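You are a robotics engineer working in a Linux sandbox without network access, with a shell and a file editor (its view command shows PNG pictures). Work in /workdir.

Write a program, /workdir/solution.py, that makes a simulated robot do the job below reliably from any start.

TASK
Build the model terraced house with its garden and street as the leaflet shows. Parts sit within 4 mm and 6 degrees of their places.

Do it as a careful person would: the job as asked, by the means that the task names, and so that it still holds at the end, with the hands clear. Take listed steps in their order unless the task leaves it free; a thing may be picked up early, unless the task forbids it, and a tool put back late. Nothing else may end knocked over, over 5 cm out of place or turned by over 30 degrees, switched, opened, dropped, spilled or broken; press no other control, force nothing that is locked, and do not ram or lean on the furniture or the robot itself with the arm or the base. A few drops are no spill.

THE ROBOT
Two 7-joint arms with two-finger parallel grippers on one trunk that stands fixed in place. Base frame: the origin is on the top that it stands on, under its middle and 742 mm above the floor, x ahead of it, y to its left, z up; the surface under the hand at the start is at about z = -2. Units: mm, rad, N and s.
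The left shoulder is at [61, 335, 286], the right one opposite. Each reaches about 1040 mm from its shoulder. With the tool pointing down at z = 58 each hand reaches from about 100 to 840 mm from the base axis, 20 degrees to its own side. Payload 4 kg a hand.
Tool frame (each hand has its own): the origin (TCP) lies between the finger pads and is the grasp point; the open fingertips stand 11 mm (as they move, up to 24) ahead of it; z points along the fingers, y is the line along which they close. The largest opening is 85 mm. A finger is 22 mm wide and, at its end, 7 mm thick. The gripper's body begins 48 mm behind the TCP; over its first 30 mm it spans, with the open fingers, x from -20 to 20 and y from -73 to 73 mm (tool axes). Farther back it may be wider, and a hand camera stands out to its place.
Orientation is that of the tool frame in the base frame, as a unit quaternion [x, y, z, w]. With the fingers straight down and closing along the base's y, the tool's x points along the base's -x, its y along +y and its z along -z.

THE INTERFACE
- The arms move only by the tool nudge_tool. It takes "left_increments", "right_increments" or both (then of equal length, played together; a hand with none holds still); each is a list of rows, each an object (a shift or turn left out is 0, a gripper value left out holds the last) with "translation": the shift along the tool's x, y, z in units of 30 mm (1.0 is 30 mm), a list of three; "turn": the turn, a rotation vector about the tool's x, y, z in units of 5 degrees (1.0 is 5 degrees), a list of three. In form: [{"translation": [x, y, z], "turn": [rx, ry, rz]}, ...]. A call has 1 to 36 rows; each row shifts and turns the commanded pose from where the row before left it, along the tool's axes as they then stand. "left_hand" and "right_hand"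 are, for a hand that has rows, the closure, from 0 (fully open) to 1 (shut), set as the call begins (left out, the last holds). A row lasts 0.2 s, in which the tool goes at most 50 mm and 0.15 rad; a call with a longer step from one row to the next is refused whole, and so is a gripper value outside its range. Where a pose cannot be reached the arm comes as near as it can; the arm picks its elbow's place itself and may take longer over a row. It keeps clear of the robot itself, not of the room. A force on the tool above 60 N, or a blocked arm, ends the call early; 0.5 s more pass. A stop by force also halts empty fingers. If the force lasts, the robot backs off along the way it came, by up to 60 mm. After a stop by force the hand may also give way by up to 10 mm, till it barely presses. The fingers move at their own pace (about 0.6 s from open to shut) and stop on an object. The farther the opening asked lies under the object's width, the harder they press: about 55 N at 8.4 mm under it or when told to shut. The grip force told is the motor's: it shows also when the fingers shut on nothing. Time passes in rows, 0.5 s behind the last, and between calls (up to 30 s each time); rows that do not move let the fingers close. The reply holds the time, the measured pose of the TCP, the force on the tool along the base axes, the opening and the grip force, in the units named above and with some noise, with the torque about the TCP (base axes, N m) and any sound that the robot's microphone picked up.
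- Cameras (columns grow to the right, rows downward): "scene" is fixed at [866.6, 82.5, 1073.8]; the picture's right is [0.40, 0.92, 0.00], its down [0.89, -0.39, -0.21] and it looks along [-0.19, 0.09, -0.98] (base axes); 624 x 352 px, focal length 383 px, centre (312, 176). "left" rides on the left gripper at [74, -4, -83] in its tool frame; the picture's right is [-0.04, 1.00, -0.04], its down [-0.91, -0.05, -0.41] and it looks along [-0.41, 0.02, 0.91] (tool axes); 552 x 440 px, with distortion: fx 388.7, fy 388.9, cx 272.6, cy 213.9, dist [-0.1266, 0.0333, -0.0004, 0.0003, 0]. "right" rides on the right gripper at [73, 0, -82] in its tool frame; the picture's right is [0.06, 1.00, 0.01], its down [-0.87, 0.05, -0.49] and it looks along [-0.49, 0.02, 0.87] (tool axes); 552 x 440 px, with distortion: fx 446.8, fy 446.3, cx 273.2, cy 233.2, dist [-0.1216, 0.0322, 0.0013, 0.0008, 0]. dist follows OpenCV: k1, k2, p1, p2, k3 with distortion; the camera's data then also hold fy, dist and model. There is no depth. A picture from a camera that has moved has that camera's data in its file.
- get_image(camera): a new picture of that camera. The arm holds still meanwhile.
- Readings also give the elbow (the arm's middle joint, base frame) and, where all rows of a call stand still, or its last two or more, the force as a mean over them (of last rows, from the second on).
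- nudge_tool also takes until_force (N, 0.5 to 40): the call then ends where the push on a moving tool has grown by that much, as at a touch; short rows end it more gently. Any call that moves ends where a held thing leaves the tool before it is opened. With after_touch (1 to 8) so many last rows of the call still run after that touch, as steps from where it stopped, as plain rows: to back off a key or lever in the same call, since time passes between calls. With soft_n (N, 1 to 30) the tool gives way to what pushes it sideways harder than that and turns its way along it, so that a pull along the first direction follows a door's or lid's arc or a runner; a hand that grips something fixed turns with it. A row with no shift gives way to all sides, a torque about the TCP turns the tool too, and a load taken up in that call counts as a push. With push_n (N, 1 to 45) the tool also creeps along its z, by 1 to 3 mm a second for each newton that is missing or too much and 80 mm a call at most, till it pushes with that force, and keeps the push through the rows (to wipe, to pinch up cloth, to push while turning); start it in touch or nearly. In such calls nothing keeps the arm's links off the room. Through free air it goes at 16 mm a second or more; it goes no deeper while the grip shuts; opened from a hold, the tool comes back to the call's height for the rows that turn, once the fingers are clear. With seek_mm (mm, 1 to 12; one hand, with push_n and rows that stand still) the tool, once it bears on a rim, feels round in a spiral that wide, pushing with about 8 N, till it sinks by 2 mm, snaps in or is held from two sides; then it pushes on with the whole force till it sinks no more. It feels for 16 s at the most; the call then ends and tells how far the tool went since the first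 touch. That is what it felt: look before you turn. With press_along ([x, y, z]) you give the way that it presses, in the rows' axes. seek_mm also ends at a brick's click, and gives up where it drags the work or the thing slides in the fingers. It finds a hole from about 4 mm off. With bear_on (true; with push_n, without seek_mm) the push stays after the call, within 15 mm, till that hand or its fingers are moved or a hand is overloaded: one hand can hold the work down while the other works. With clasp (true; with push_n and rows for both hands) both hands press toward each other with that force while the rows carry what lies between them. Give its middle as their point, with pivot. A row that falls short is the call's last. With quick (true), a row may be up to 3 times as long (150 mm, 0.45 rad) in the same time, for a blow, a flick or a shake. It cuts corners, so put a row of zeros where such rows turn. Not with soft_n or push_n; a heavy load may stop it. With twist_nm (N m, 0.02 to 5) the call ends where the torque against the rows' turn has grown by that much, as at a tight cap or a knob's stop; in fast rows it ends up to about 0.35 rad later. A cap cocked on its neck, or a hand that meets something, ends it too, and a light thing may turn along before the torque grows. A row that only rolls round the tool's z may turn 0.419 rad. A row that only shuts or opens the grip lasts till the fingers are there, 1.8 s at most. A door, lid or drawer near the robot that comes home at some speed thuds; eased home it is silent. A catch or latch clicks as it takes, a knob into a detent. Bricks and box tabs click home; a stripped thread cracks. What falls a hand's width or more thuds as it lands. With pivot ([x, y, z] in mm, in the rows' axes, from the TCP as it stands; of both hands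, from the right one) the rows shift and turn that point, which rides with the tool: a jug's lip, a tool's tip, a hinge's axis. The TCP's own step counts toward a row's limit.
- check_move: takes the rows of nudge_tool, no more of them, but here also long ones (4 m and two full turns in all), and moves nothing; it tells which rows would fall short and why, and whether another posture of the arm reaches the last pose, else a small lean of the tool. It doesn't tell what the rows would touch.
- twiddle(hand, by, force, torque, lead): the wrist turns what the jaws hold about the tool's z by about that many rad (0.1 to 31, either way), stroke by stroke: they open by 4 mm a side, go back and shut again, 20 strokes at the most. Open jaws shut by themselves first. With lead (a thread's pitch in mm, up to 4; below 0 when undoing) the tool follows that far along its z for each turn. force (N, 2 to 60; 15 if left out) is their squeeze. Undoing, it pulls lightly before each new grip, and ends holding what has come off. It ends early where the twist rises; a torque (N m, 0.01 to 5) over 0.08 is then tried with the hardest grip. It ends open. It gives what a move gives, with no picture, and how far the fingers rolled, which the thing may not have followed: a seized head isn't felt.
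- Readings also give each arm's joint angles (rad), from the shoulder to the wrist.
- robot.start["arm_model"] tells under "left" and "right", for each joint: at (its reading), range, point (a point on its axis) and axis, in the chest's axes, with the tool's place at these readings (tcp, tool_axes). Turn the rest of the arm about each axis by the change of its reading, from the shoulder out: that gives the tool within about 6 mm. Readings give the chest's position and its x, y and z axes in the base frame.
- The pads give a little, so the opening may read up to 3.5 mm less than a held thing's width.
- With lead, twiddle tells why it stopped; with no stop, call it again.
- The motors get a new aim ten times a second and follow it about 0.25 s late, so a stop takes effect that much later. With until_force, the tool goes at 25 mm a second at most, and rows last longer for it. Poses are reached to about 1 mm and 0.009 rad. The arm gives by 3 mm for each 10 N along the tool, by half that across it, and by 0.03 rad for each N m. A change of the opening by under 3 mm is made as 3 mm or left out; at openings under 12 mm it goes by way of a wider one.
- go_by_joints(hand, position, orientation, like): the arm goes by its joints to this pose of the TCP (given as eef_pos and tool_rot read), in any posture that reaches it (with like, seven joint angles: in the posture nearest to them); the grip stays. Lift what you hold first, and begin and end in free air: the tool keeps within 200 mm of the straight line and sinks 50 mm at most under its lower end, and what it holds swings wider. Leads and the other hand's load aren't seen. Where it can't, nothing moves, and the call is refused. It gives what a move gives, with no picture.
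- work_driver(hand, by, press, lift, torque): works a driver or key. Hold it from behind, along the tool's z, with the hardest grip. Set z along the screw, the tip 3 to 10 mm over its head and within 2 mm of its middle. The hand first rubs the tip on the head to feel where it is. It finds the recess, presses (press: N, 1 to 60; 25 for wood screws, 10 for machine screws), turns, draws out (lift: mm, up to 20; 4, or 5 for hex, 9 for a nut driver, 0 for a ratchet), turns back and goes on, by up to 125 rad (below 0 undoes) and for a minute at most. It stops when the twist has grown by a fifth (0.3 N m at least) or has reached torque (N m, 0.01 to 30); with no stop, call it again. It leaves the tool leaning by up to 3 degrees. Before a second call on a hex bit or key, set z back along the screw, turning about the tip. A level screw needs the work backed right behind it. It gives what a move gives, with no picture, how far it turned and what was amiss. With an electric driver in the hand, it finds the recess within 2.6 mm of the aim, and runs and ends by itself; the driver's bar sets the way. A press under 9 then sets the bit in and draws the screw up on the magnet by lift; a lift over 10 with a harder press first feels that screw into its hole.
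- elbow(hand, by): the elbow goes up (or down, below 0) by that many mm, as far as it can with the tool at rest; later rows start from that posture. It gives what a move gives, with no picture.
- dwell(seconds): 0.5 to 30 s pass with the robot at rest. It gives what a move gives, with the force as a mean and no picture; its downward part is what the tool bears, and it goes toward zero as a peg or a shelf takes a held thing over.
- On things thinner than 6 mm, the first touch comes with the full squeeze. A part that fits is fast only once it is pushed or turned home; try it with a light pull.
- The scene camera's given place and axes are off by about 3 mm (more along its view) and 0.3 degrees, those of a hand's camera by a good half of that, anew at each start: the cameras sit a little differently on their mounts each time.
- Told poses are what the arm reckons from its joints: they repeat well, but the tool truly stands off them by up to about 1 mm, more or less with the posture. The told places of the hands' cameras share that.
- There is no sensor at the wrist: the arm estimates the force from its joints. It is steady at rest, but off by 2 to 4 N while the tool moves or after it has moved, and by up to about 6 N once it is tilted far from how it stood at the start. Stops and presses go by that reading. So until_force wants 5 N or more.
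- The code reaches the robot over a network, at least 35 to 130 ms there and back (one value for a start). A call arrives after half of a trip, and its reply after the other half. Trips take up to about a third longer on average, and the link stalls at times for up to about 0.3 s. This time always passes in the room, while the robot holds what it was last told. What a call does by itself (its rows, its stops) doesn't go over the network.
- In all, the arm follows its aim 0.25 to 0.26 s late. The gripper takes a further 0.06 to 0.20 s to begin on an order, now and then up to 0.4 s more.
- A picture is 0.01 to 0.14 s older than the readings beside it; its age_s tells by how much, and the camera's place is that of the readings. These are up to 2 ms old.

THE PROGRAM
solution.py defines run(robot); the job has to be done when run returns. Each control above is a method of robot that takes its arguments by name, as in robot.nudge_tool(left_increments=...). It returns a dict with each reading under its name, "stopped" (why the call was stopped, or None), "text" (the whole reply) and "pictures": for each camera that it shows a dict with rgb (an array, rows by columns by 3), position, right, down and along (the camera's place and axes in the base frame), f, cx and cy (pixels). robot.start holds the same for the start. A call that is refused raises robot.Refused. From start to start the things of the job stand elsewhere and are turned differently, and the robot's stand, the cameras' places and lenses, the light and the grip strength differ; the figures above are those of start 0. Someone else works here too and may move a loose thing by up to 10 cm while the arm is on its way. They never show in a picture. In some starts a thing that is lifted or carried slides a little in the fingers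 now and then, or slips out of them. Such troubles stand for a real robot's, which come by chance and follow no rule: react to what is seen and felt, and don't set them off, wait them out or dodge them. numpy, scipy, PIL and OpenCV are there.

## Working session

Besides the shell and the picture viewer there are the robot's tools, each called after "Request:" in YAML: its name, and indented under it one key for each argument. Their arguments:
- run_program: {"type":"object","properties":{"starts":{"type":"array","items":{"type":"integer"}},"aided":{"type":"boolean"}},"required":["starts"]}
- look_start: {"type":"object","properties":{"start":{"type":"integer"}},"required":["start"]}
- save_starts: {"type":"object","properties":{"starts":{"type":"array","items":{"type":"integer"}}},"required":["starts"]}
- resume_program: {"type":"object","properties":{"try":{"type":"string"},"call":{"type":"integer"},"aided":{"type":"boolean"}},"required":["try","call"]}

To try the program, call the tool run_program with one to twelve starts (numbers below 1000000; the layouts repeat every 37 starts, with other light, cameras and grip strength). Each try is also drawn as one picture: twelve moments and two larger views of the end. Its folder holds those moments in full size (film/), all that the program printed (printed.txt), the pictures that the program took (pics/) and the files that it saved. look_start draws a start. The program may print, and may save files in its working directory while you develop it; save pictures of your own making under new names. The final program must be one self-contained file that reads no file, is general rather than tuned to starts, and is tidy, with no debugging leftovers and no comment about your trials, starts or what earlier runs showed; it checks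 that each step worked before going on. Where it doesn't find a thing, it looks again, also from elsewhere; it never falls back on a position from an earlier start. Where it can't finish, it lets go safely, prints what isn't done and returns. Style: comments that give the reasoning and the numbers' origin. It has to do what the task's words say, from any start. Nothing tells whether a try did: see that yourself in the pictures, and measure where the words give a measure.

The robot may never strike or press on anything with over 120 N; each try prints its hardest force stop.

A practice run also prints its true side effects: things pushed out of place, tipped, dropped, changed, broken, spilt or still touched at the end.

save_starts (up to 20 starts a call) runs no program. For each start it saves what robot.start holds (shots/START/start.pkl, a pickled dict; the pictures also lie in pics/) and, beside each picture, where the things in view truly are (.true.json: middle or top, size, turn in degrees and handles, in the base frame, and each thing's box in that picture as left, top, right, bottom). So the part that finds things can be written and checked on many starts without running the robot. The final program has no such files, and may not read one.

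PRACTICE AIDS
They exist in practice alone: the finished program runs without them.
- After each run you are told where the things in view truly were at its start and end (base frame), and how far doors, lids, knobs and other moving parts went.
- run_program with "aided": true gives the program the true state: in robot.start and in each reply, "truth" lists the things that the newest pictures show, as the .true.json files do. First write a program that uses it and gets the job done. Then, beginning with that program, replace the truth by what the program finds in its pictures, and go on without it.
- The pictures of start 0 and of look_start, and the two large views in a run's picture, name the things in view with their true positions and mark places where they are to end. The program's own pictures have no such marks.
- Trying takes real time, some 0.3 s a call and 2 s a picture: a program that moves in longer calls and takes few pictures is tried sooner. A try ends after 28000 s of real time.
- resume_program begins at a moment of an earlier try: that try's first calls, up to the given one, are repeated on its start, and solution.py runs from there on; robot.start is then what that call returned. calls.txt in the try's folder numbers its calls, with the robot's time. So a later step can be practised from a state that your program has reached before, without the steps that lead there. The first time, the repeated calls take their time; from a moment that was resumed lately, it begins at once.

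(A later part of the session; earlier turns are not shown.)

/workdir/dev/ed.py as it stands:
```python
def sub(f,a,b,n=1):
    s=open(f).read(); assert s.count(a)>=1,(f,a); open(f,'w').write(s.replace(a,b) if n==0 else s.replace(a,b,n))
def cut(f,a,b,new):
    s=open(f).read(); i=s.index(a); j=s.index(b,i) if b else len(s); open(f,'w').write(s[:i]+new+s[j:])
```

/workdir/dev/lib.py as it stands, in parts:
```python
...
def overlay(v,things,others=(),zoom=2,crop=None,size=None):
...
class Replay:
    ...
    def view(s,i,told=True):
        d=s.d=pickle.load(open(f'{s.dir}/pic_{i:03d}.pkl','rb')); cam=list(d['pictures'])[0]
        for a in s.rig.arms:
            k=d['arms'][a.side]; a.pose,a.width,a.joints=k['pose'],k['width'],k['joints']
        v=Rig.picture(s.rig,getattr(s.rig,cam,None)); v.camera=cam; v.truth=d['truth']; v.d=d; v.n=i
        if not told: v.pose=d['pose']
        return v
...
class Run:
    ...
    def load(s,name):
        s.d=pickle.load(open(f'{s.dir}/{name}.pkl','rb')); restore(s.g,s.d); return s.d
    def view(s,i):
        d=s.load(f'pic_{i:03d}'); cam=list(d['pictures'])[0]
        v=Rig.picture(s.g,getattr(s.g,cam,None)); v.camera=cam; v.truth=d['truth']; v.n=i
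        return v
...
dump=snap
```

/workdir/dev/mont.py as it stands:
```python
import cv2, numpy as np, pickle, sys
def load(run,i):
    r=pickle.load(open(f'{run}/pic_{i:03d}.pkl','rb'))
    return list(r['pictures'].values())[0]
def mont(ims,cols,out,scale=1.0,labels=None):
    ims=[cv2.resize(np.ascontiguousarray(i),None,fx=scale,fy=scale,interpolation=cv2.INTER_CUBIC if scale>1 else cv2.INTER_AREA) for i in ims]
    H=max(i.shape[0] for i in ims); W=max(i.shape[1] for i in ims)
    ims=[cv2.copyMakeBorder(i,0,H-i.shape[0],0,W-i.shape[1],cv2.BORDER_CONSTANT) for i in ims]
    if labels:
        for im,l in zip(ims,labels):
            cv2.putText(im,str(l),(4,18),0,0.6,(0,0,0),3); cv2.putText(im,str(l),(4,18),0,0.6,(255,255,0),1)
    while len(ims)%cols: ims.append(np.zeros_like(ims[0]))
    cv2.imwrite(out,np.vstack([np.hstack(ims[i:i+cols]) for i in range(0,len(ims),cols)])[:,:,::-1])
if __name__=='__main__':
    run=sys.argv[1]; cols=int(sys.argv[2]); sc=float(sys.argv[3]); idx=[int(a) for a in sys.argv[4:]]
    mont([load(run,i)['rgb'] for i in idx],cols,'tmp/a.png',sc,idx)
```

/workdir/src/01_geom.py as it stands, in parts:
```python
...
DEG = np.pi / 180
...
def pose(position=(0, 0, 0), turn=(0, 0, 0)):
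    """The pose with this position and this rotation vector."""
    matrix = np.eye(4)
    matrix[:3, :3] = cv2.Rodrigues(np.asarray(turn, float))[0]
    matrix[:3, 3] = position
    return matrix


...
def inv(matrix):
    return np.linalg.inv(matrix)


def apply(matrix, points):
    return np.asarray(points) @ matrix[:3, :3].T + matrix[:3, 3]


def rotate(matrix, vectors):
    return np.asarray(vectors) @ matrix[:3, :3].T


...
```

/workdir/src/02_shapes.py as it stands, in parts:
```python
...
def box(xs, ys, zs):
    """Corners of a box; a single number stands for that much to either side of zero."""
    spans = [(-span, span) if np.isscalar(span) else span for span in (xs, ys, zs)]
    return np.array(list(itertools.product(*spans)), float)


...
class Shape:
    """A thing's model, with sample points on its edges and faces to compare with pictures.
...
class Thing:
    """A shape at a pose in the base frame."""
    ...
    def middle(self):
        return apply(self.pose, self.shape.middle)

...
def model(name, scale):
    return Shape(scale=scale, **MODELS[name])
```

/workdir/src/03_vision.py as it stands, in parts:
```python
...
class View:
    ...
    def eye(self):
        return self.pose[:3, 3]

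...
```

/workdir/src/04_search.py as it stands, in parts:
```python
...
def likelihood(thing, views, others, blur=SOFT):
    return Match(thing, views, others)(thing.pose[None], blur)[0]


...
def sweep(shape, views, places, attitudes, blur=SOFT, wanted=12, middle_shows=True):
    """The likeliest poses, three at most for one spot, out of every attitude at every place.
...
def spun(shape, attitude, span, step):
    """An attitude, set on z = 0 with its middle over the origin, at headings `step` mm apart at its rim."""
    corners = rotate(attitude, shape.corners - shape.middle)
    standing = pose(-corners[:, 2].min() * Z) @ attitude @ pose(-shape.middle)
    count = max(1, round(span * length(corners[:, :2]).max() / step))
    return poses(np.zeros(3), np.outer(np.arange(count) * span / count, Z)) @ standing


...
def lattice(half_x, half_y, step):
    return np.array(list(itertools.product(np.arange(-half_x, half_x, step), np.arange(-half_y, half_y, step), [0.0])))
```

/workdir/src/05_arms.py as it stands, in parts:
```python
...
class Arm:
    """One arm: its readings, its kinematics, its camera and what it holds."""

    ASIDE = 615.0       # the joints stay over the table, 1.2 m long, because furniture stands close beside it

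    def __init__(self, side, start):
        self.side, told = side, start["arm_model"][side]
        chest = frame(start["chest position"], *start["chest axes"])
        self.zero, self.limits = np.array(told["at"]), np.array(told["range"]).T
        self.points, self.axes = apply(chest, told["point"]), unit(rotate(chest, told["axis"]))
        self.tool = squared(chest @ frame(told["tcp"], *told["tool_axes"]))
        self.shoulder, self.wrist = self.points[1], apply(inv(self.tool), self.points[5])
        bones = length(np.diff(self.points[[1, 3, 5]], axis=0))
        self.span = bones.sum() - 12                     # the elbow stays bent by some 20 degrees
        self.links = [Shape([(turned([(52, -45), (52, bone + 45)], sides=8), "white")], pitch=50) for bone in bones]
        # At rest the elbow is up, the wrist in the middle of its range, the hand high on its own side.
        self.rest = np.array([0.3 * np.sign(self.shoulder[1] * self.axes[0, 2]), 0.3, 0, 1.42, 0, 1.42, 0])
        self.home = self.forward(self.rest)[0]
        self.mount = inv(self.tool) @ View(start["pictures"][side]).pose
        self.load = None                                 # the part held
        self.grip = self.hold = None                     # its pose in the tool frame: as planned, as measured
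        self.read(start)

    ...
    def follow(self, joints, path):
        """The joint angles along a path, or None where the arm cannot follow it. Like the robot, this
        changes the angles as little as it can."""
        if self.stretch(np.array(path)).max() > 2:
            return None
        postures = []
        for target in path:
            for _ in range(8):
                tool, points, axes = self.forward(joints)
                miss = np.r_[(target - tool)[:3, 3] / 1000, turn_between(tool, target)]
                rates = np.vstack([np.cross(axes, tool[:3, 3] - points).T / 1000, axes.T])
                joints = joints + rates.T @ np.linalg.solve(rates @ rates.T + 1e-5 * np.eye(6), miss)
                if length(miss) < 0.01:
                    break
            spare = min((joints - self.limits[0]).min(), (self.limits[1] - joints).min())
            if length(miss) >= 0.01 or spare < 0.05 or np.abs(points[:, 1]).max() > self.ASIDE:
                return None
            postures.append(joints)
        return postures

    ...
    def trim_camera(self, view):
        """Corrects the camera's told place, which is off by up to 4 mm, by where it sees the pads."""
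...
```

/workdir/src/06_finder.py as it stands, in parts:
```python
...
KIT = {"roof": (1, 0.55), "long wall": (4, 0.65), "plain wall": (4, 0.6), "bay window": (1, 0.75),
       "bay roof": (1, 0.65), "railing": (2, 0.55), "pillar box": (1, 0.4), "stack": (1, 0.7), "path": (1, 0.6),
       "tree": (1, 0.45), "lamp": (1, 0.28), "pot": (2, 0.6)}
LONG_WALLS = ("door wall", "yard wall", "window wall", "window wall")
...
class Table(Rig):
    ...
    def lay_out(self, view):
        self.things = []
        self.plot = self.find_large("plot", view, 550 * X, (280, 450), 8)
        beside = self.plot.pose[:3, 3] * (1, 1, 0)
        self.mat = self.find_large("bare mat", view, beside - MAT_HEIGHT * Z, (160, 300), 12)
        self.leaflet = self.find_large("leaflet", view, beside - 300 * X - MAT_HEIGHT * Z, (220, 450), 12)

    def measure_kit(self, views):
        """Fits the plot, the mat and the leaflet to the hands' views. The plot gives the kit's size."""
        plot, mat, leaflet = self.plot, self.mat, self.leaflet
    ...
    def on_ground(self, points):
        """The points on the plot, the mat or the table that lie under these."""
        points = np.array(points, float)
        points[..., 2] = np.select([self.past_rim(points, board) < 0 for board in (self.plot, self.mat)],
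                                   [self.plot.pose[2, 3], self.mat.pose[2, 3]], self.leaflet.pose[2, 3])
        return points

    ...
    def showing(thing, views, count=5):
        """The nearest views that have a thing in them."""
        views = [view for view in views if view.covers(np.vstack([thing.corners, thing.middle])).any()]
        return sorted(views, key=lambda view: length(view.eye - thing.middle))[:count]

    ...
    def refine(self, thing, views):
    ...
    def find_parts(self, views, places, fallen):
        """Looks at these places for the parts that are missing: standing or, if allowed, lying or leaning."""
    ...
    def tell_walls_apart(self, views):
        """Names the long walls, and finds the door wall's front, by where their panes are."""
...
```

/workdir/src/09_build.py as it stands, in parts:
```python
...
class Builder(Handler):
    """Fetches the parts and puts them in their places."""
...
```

```bash
cd /workdir && cat > dev/f3.py <<'E'
import lib
from lib import *
M={}
def lg(*a):
    if a[0]=='  find': M.setdefault(a[1],[]).append(a[2][2] if a[2] else 0)
lib.log=lg
for st in sys.argv[1:]:
    r=Replay(f'008_start{st}'); g=r.rig=Builder(r)
    g.lay_out(r.view(0)); g.right.trim_camera(r.view(1)); g.left.trim_camera(r.view(10))
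    V=[r.view(i) for i in range(2,19) if i!=10]; g.measure_kit(V)
    g.missing=[name for name,(count,_) in KIT.items() for _ in range(count)]
    g.find_parts(V,apply(g.mat.pose,lattice(*(g.mat.shape.high[:2]+100),4)),False); g.tell_walls_apart(V)
    pickle.dump(([(t.name,t.pose) for t in g.things],g.scale,[a.mount for a in g.arms]),open(f'../tmp/w{st}.pkl','wb'))
    print(st,g.missing,flush=True)
for k,v in M.items(): print(k,np.sort(v))
E
cd dev; (OMP_NUM_THREADS=1 python3 f3.py 37 38 39 40 41 42 > ../tmp/o1 2>&1 &  OMP_NUM_THREADS=1 python3 f3.py 43 44 45 46 47 48 > ../tmp/o2 2>&1; wait); cat ../tmp/o1 ../tmp/o2 | grep -v -E 'wall|^roof'
```

```text
37 []
38 []
39 ['tree']
40 []
41 []
42 []
bay window [0.94 0.96 0.97 1.   1.03 1.11]
bay roof [0.94 1.05 1.06 1.09 1.11 1.13]
railing [0.88 0.93 0.95 1.   1.01 1.02 1.04 1.04 1.05 1.06 1.11 1.13]
pillar box [1.31 1.48 1.54 1.64 1.71 1.72]
stack [0.95 1.02 1.05 1.1  1.11 1.13]
path [0.9  1.05 1.1  1.12 1.12 1.17]
tree [0.18 1.08 1.26 1.26 1.27 1.46]
lamp [1.01 1.48 1.55 1.66 1.72 1.93]
pot [0.91 0.93 1.   1.03 1.03 1.08 1.08 1.08 1.1  1.11 1.12 1.15]
43 []
44 []
45 []
46 []
47 []
48 []
bay window [0.93 0.96 1.01 1.01 1.06 1.09]
bay roof [0.94 0.95 1.05 1.08 1.11 1.15]
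railing [0.83 0.93 0.96 0.96 0.98 0.99 1.   1.02 1.03 1.04 1.1  1.12]
pillar box [1.46 1.52 1.55 1.57 1.64 1.73]
stack [0.88 1.   1.01 1.04 1.06 1.09]
path [0.71 0.99 1.03 1.09 1.11 1.16]
tree [0.96 1.06 1.1  1.17 1.22 1.27]
lamp [1.26 1.38 1.48 1.49 1.65 1.71]
pot [0.94 0.97 0.98 0.99 1.01 1.05 1.06 1.08 1.09 1.09 1.1  1.11]
```

```bash
cd /workdir && python3 - <<'E'
import sys; sys.path.insert(0,'dev')
from ed import *
f='src/06_finder.py'
sub(f,'"pillar box": (1, 0.4)','"pillar box": (1, 0.6)'); sub(f,'"tree": (1, 0.45), "lamp": (1, 0.28)','"tree": (1, 0.5), "lamp": (1, 0.38)')
E
cat > dev/c3.py <<'E'
from lib import *
st=39
r=Replay(f'008_start{st}'); g=r.rig=Builder(r)
W,g.scale,M=pickle.load(open(f'../tmp/w{st}.pkl','rb'))
for a,m in zip(g.arms,M): a.mount=m
g.things=[Thing(n,Shape([(box(900, 900, (-30, 0)), "wood")], pitch=100) if n=='table' else model(n,1.0 if n=='leaflet' else g.scale),p) for n,p in W]; g.plot,g.mat,g.leaflet=g.things[:3]
V=[r.view(i) for i in range(2,19) if i!=10]
lamp=[t for t in g.things if t.name=='lamp'][0]; print(lamp.pose[:3,3])
mont([overlay(v,g.things[3:],zoom=1) for v in (V[8],V[9],V[14],V[15])],2,'../tmp/a.png')
E
cd dev; python3 c3.py
```

```text
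[485.6  564.69   7.1 ]
```

View /workdir/tmp/a.png

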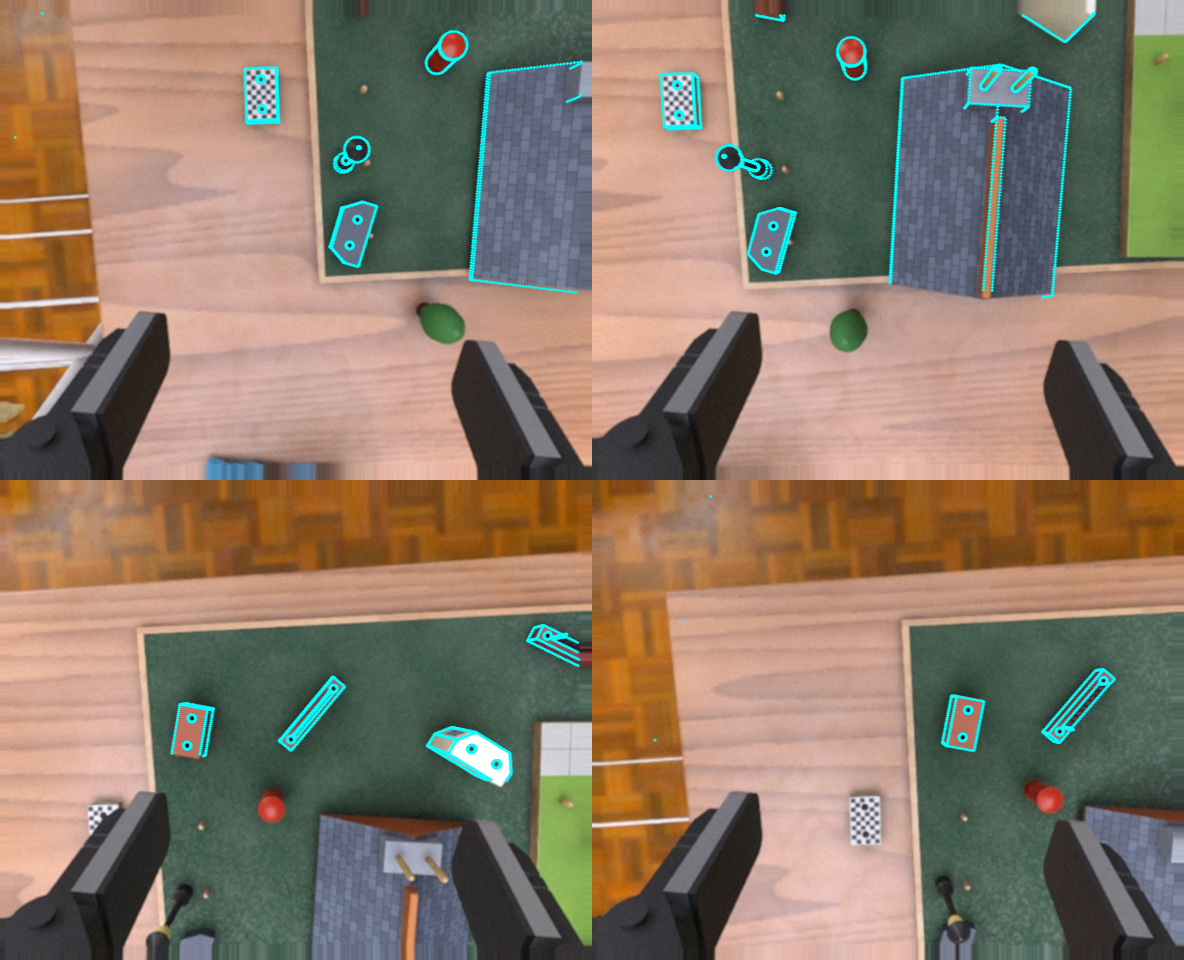

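```bash
cd /workdir && python3 - <<'E'
import sys; sys.path.insert(0,'dev')
from ed import *
f='src/05_arms.py'
sub(f,'''
    ASIDE = 615.0       # the joints stay over the table, 1.2 m long, because furniture stands close beside it
''','')
sub(f,'> self.ASIDE','> self.aside')
sub(f,'''        self.load = None     ''','''        self.aside = 560.0                               # how far out to the side its joints may go
        self.load = None     ''')
sub('src/06_finder.py','''(220, 450), 12)
''','''(220, 450), 12)
        for arm in self.arms:    # the table ends about 100 mm past the mat, and furniture stands close beside it
            arm.aside = max(arm.aside, np.sign(arm.shoulder[1]) * self.mat.middle[1] + self.mat.shape.high[0] + 100)
''')
E
cd dev; sed -i '$d' c3.py; cat >> c3.py <<'E'
v=V[8]; ray=rotate(v.pose,np.r_[(np.array([425,311])-v.centre)/v.f,1]); p=v.eye+ray*(g.leaflet.pose[2,3]-v.eye[2])/ray[2]; print(p, apply(inv(g.mat.pose),p))
t=Thing('tree',model('tree',g.scale),pose(p)); print(g.refine(t,V),t.pose[:3,3],[round(likelihood(t,[v],g.things),2) for v in V])
P=g.on_ground(apply(g.mat.pose,lattice(*(g.mat.shape.high[:2]+100),4)))
for w in sweep(t.shape,V,P,spun(t.shape,np.eye(4),0,5),wanted=6): print(w[:3,3])
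print(t.shape.sharp.mean(),len(t.shape.points))
mont([overlay(v,[t],crop=t,size=300) for v in g.showing(t,V)],5,'../tmp/a.png')
E
python3 c3.py
```

```text
[485.6  564.69   7.1 ]
[365.58 493.85   0.01] [326.69 185.26  -7.09]
0.0 [365.58 493.85   0.01] [np.float64(0.0), np.float64(0.0), np.float64(0.0), np.float64(0.0), np.float64(0.0), np.float64(0.0), np.float64(0.0), np.float64(0.0), np.float64(0.0), np.float64(0.0), np.float64(0.0), np.float64(0.0), np.float64(0.0), np.float64(0.0), np.float64(0.0), np.float64(0.0)]
[364.76 494.97   0.01]
[548.16  80.56  17.96]
[544.57 216.57  17.96]
[528.19  79.44  17.96]
[555.48  92.99  17.96]
[522.37 255.39  17.96]
0.06153846153846154 1300
```

```bash
cd /workdir/dev && cat > c3.py <<'E'
from lib import *
for st in range(37,49):
    W,s,M=pickle.load(open(f'../tmp/w{st}.pkl','rb'))
    P,Mt,L=[p for n,p in W[:3]]; yaw=lambda T:round(np.arctan2(T[1,0],T[0,0])/DEG)
    r=Replay(f'008_start{st}'); g=r.rig=Builder(r); v=r.view(0); g.lay_out(v)
    print(st,'mat',Mt[:3,3].round(),yaw(Mt),'leaf',L[:3,3].round(),yaw(L),'rel',(inv(Mt)@L)[:2,3].round(),yaw(inv(Mt)@L),'plot',(inv(Mt)@P)[:2,3].round(),'scene',g.leaflet.pose[:2,3].round(),yaw(g.leaflet.pose),[round(float(t.merit),2) for t in g.things],g.left.shoulder.round())
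E
python3 c3.py
```

```text
37 mat [576. 173.   6.] 92 leaf [325. -14.  -2.] 83 rel [-180.  255.] -8 plot [-2. 25.] scene [318.  -5.] 84 [0.26, 0.45, 0.61] [ 60. 335. 286.]
38 mat [538.  73.  -1.] 85 leaf [271. -53.  -8.] 89 rel [-147.  256.] 4 plot [16. 34.] scene [266. -51.] 89 [0.24, 0.4, 0.48] [ 56. 334. 286.]
39 mat [569. 178.   7.] 93 leaf [329. -56.   0.] 75 rel [-220.  253.] -18 plot [-7. 45.] scene [325. -50.] 76 [0.25, 0.37, 0.45] [ 62. 335. 286.]
40 mat [584.  83.   2.] 90 leaf [370.  50.  -6.] 97 rel [-31. 214.] 7 plot [ 2. 18.] scene [364.  52.] 98 [0.25, 0.42, 0.52] [ 64. 327. 286.]
41 mat [558. 159.   1.] 86 leaf [308. -41.  -6.] 86 rel [-215.  238.] 0 plot [14. 38.] scene [315. -26.] 87 [0.3, 0.19, 0.48] [ 64. 334. 286.]
42 mat [574.  69.   5.] 84 leaf [330. -20.  -3.] 75 rel [-115.  233.] -9 plot [-21.  35.] scene [322. -19.] 75 [0.3, 0.4, 0.61] [ 64. 327. 286.]
43 mat [556.  25.   2.] 88 leaf [342. -46.  -5.] 92 rel [-80. 210.] 4 plot [13. 40.] scene [345. -39.] 92 [0.26, 0.41, 0.51] [ 57. 334. 286.]
44 mat [516.  44.  -3.] 89 leaf [316. -76. -10.] 85 rel [-123.  198.] -4 plot [24. 29.] scene [307. -73.] 85 [0.29, 0.39, 0.51] [ 63. 335. 286.]
45 mat [584.  93.   5.] 94 leaf [367. -89.  -2.] 88 rel [-168.  228.] -6 plot [-3. 36.] scene [357. -95.] 88 [0.28, 0.39, 0.55] [ 64. 334. 286.]
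46 mat [583. 140.   4.] 87 leaf [327. -40.  -3.] 96 rel [-193.  246.] 9 plot [ 7. 43.] scene [322. -49.] 96 [0.25, 0.47, 0.53] [ 65. 329. 286.]
47 mat [577.  90.   6.] 91 leaf [348. -67.  -1.] 98 rel [-151.  233.] 7 plot [-22.  36.] scene [338. -69.] 98 [0.21, 0.41, 0.47] [ 59. 335. 286.]
48 mat [602.  82.   0.] 85 leaf [347. -24.  -7.] 92 rel [-129.  244.] 7 plot [ 5. 62.] scene [343. -32.] 91 [0.25, 0.44, 0.49] [ 65. 327. 286.]
```

```bash
cd /workdir && ls && wc -l src/*.py && cat mk.sh && ls dev runs
```

```text
__pycache__
dev
lg.sh
mk.sh
pics
rs.sh
runs
shots
solution.py
src
start0
tmp
    84 src/01_geom.py
   360 src/02_shapes.py
   209 src/03_vision.py
   174 src/04_search.py
   312 src/05_arms.py
   296 src/06_finder.py
   152 src/07_grips.py
   165 src/08_handling.py
   275 src/09_build.py
  2027 total
#!/bin/bash
# dev build: ./mk.sh [extra dev files]; final build: ./mk.sh final
cd /workdir
if [ "$1" = final ]; then cat src/*.py | grep -v -E '^\s*log\(|# DEV$' > solution.py; else cat src/*.py "$@" dev/trace.py > solution.py; fi
python3 -m py_compile solution.py && wc -l solution.py
dev:
base.py
c1.py
c2.py
c3.py
cam.py
dims.py
e1.py
e2.py
e3.py
e4.py
e5.py
e6.py
e7.py
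e8.py
ed.py
f1.py
f2.py
f3.py
k1.py
k2.py
k3.py
k4.py
k5.py
k6.py
lib.py
m1.py
m2.py
m3.py
m4.py
m5.py
me.py
mont.py
p1.py
p2.py
portrait.py
pv.py
sn.py
t_ik.py
trace.py

runs:
002_start3
003_start0
004_start0
005_start0
006_start0
007_start0
007_start1
007_start10
007_start11
007_start2
007_start3
007_start4
007_start5
007_start6
007_start7
007_start8
007_start9
008_start37
008_start38
008_start39
008_start40
008_start41
008_start42
008_start43
008_start44
008_start45
008_start46
008_start47
008_start48
009_start37
009_start38
009_start40
010_start38
011_start38
012_start37
012_start38
012_start40
013_start40
014_start37
014_start38
014_start40
015_start38
016_start38
017_start38
018_start38
018_start42
```

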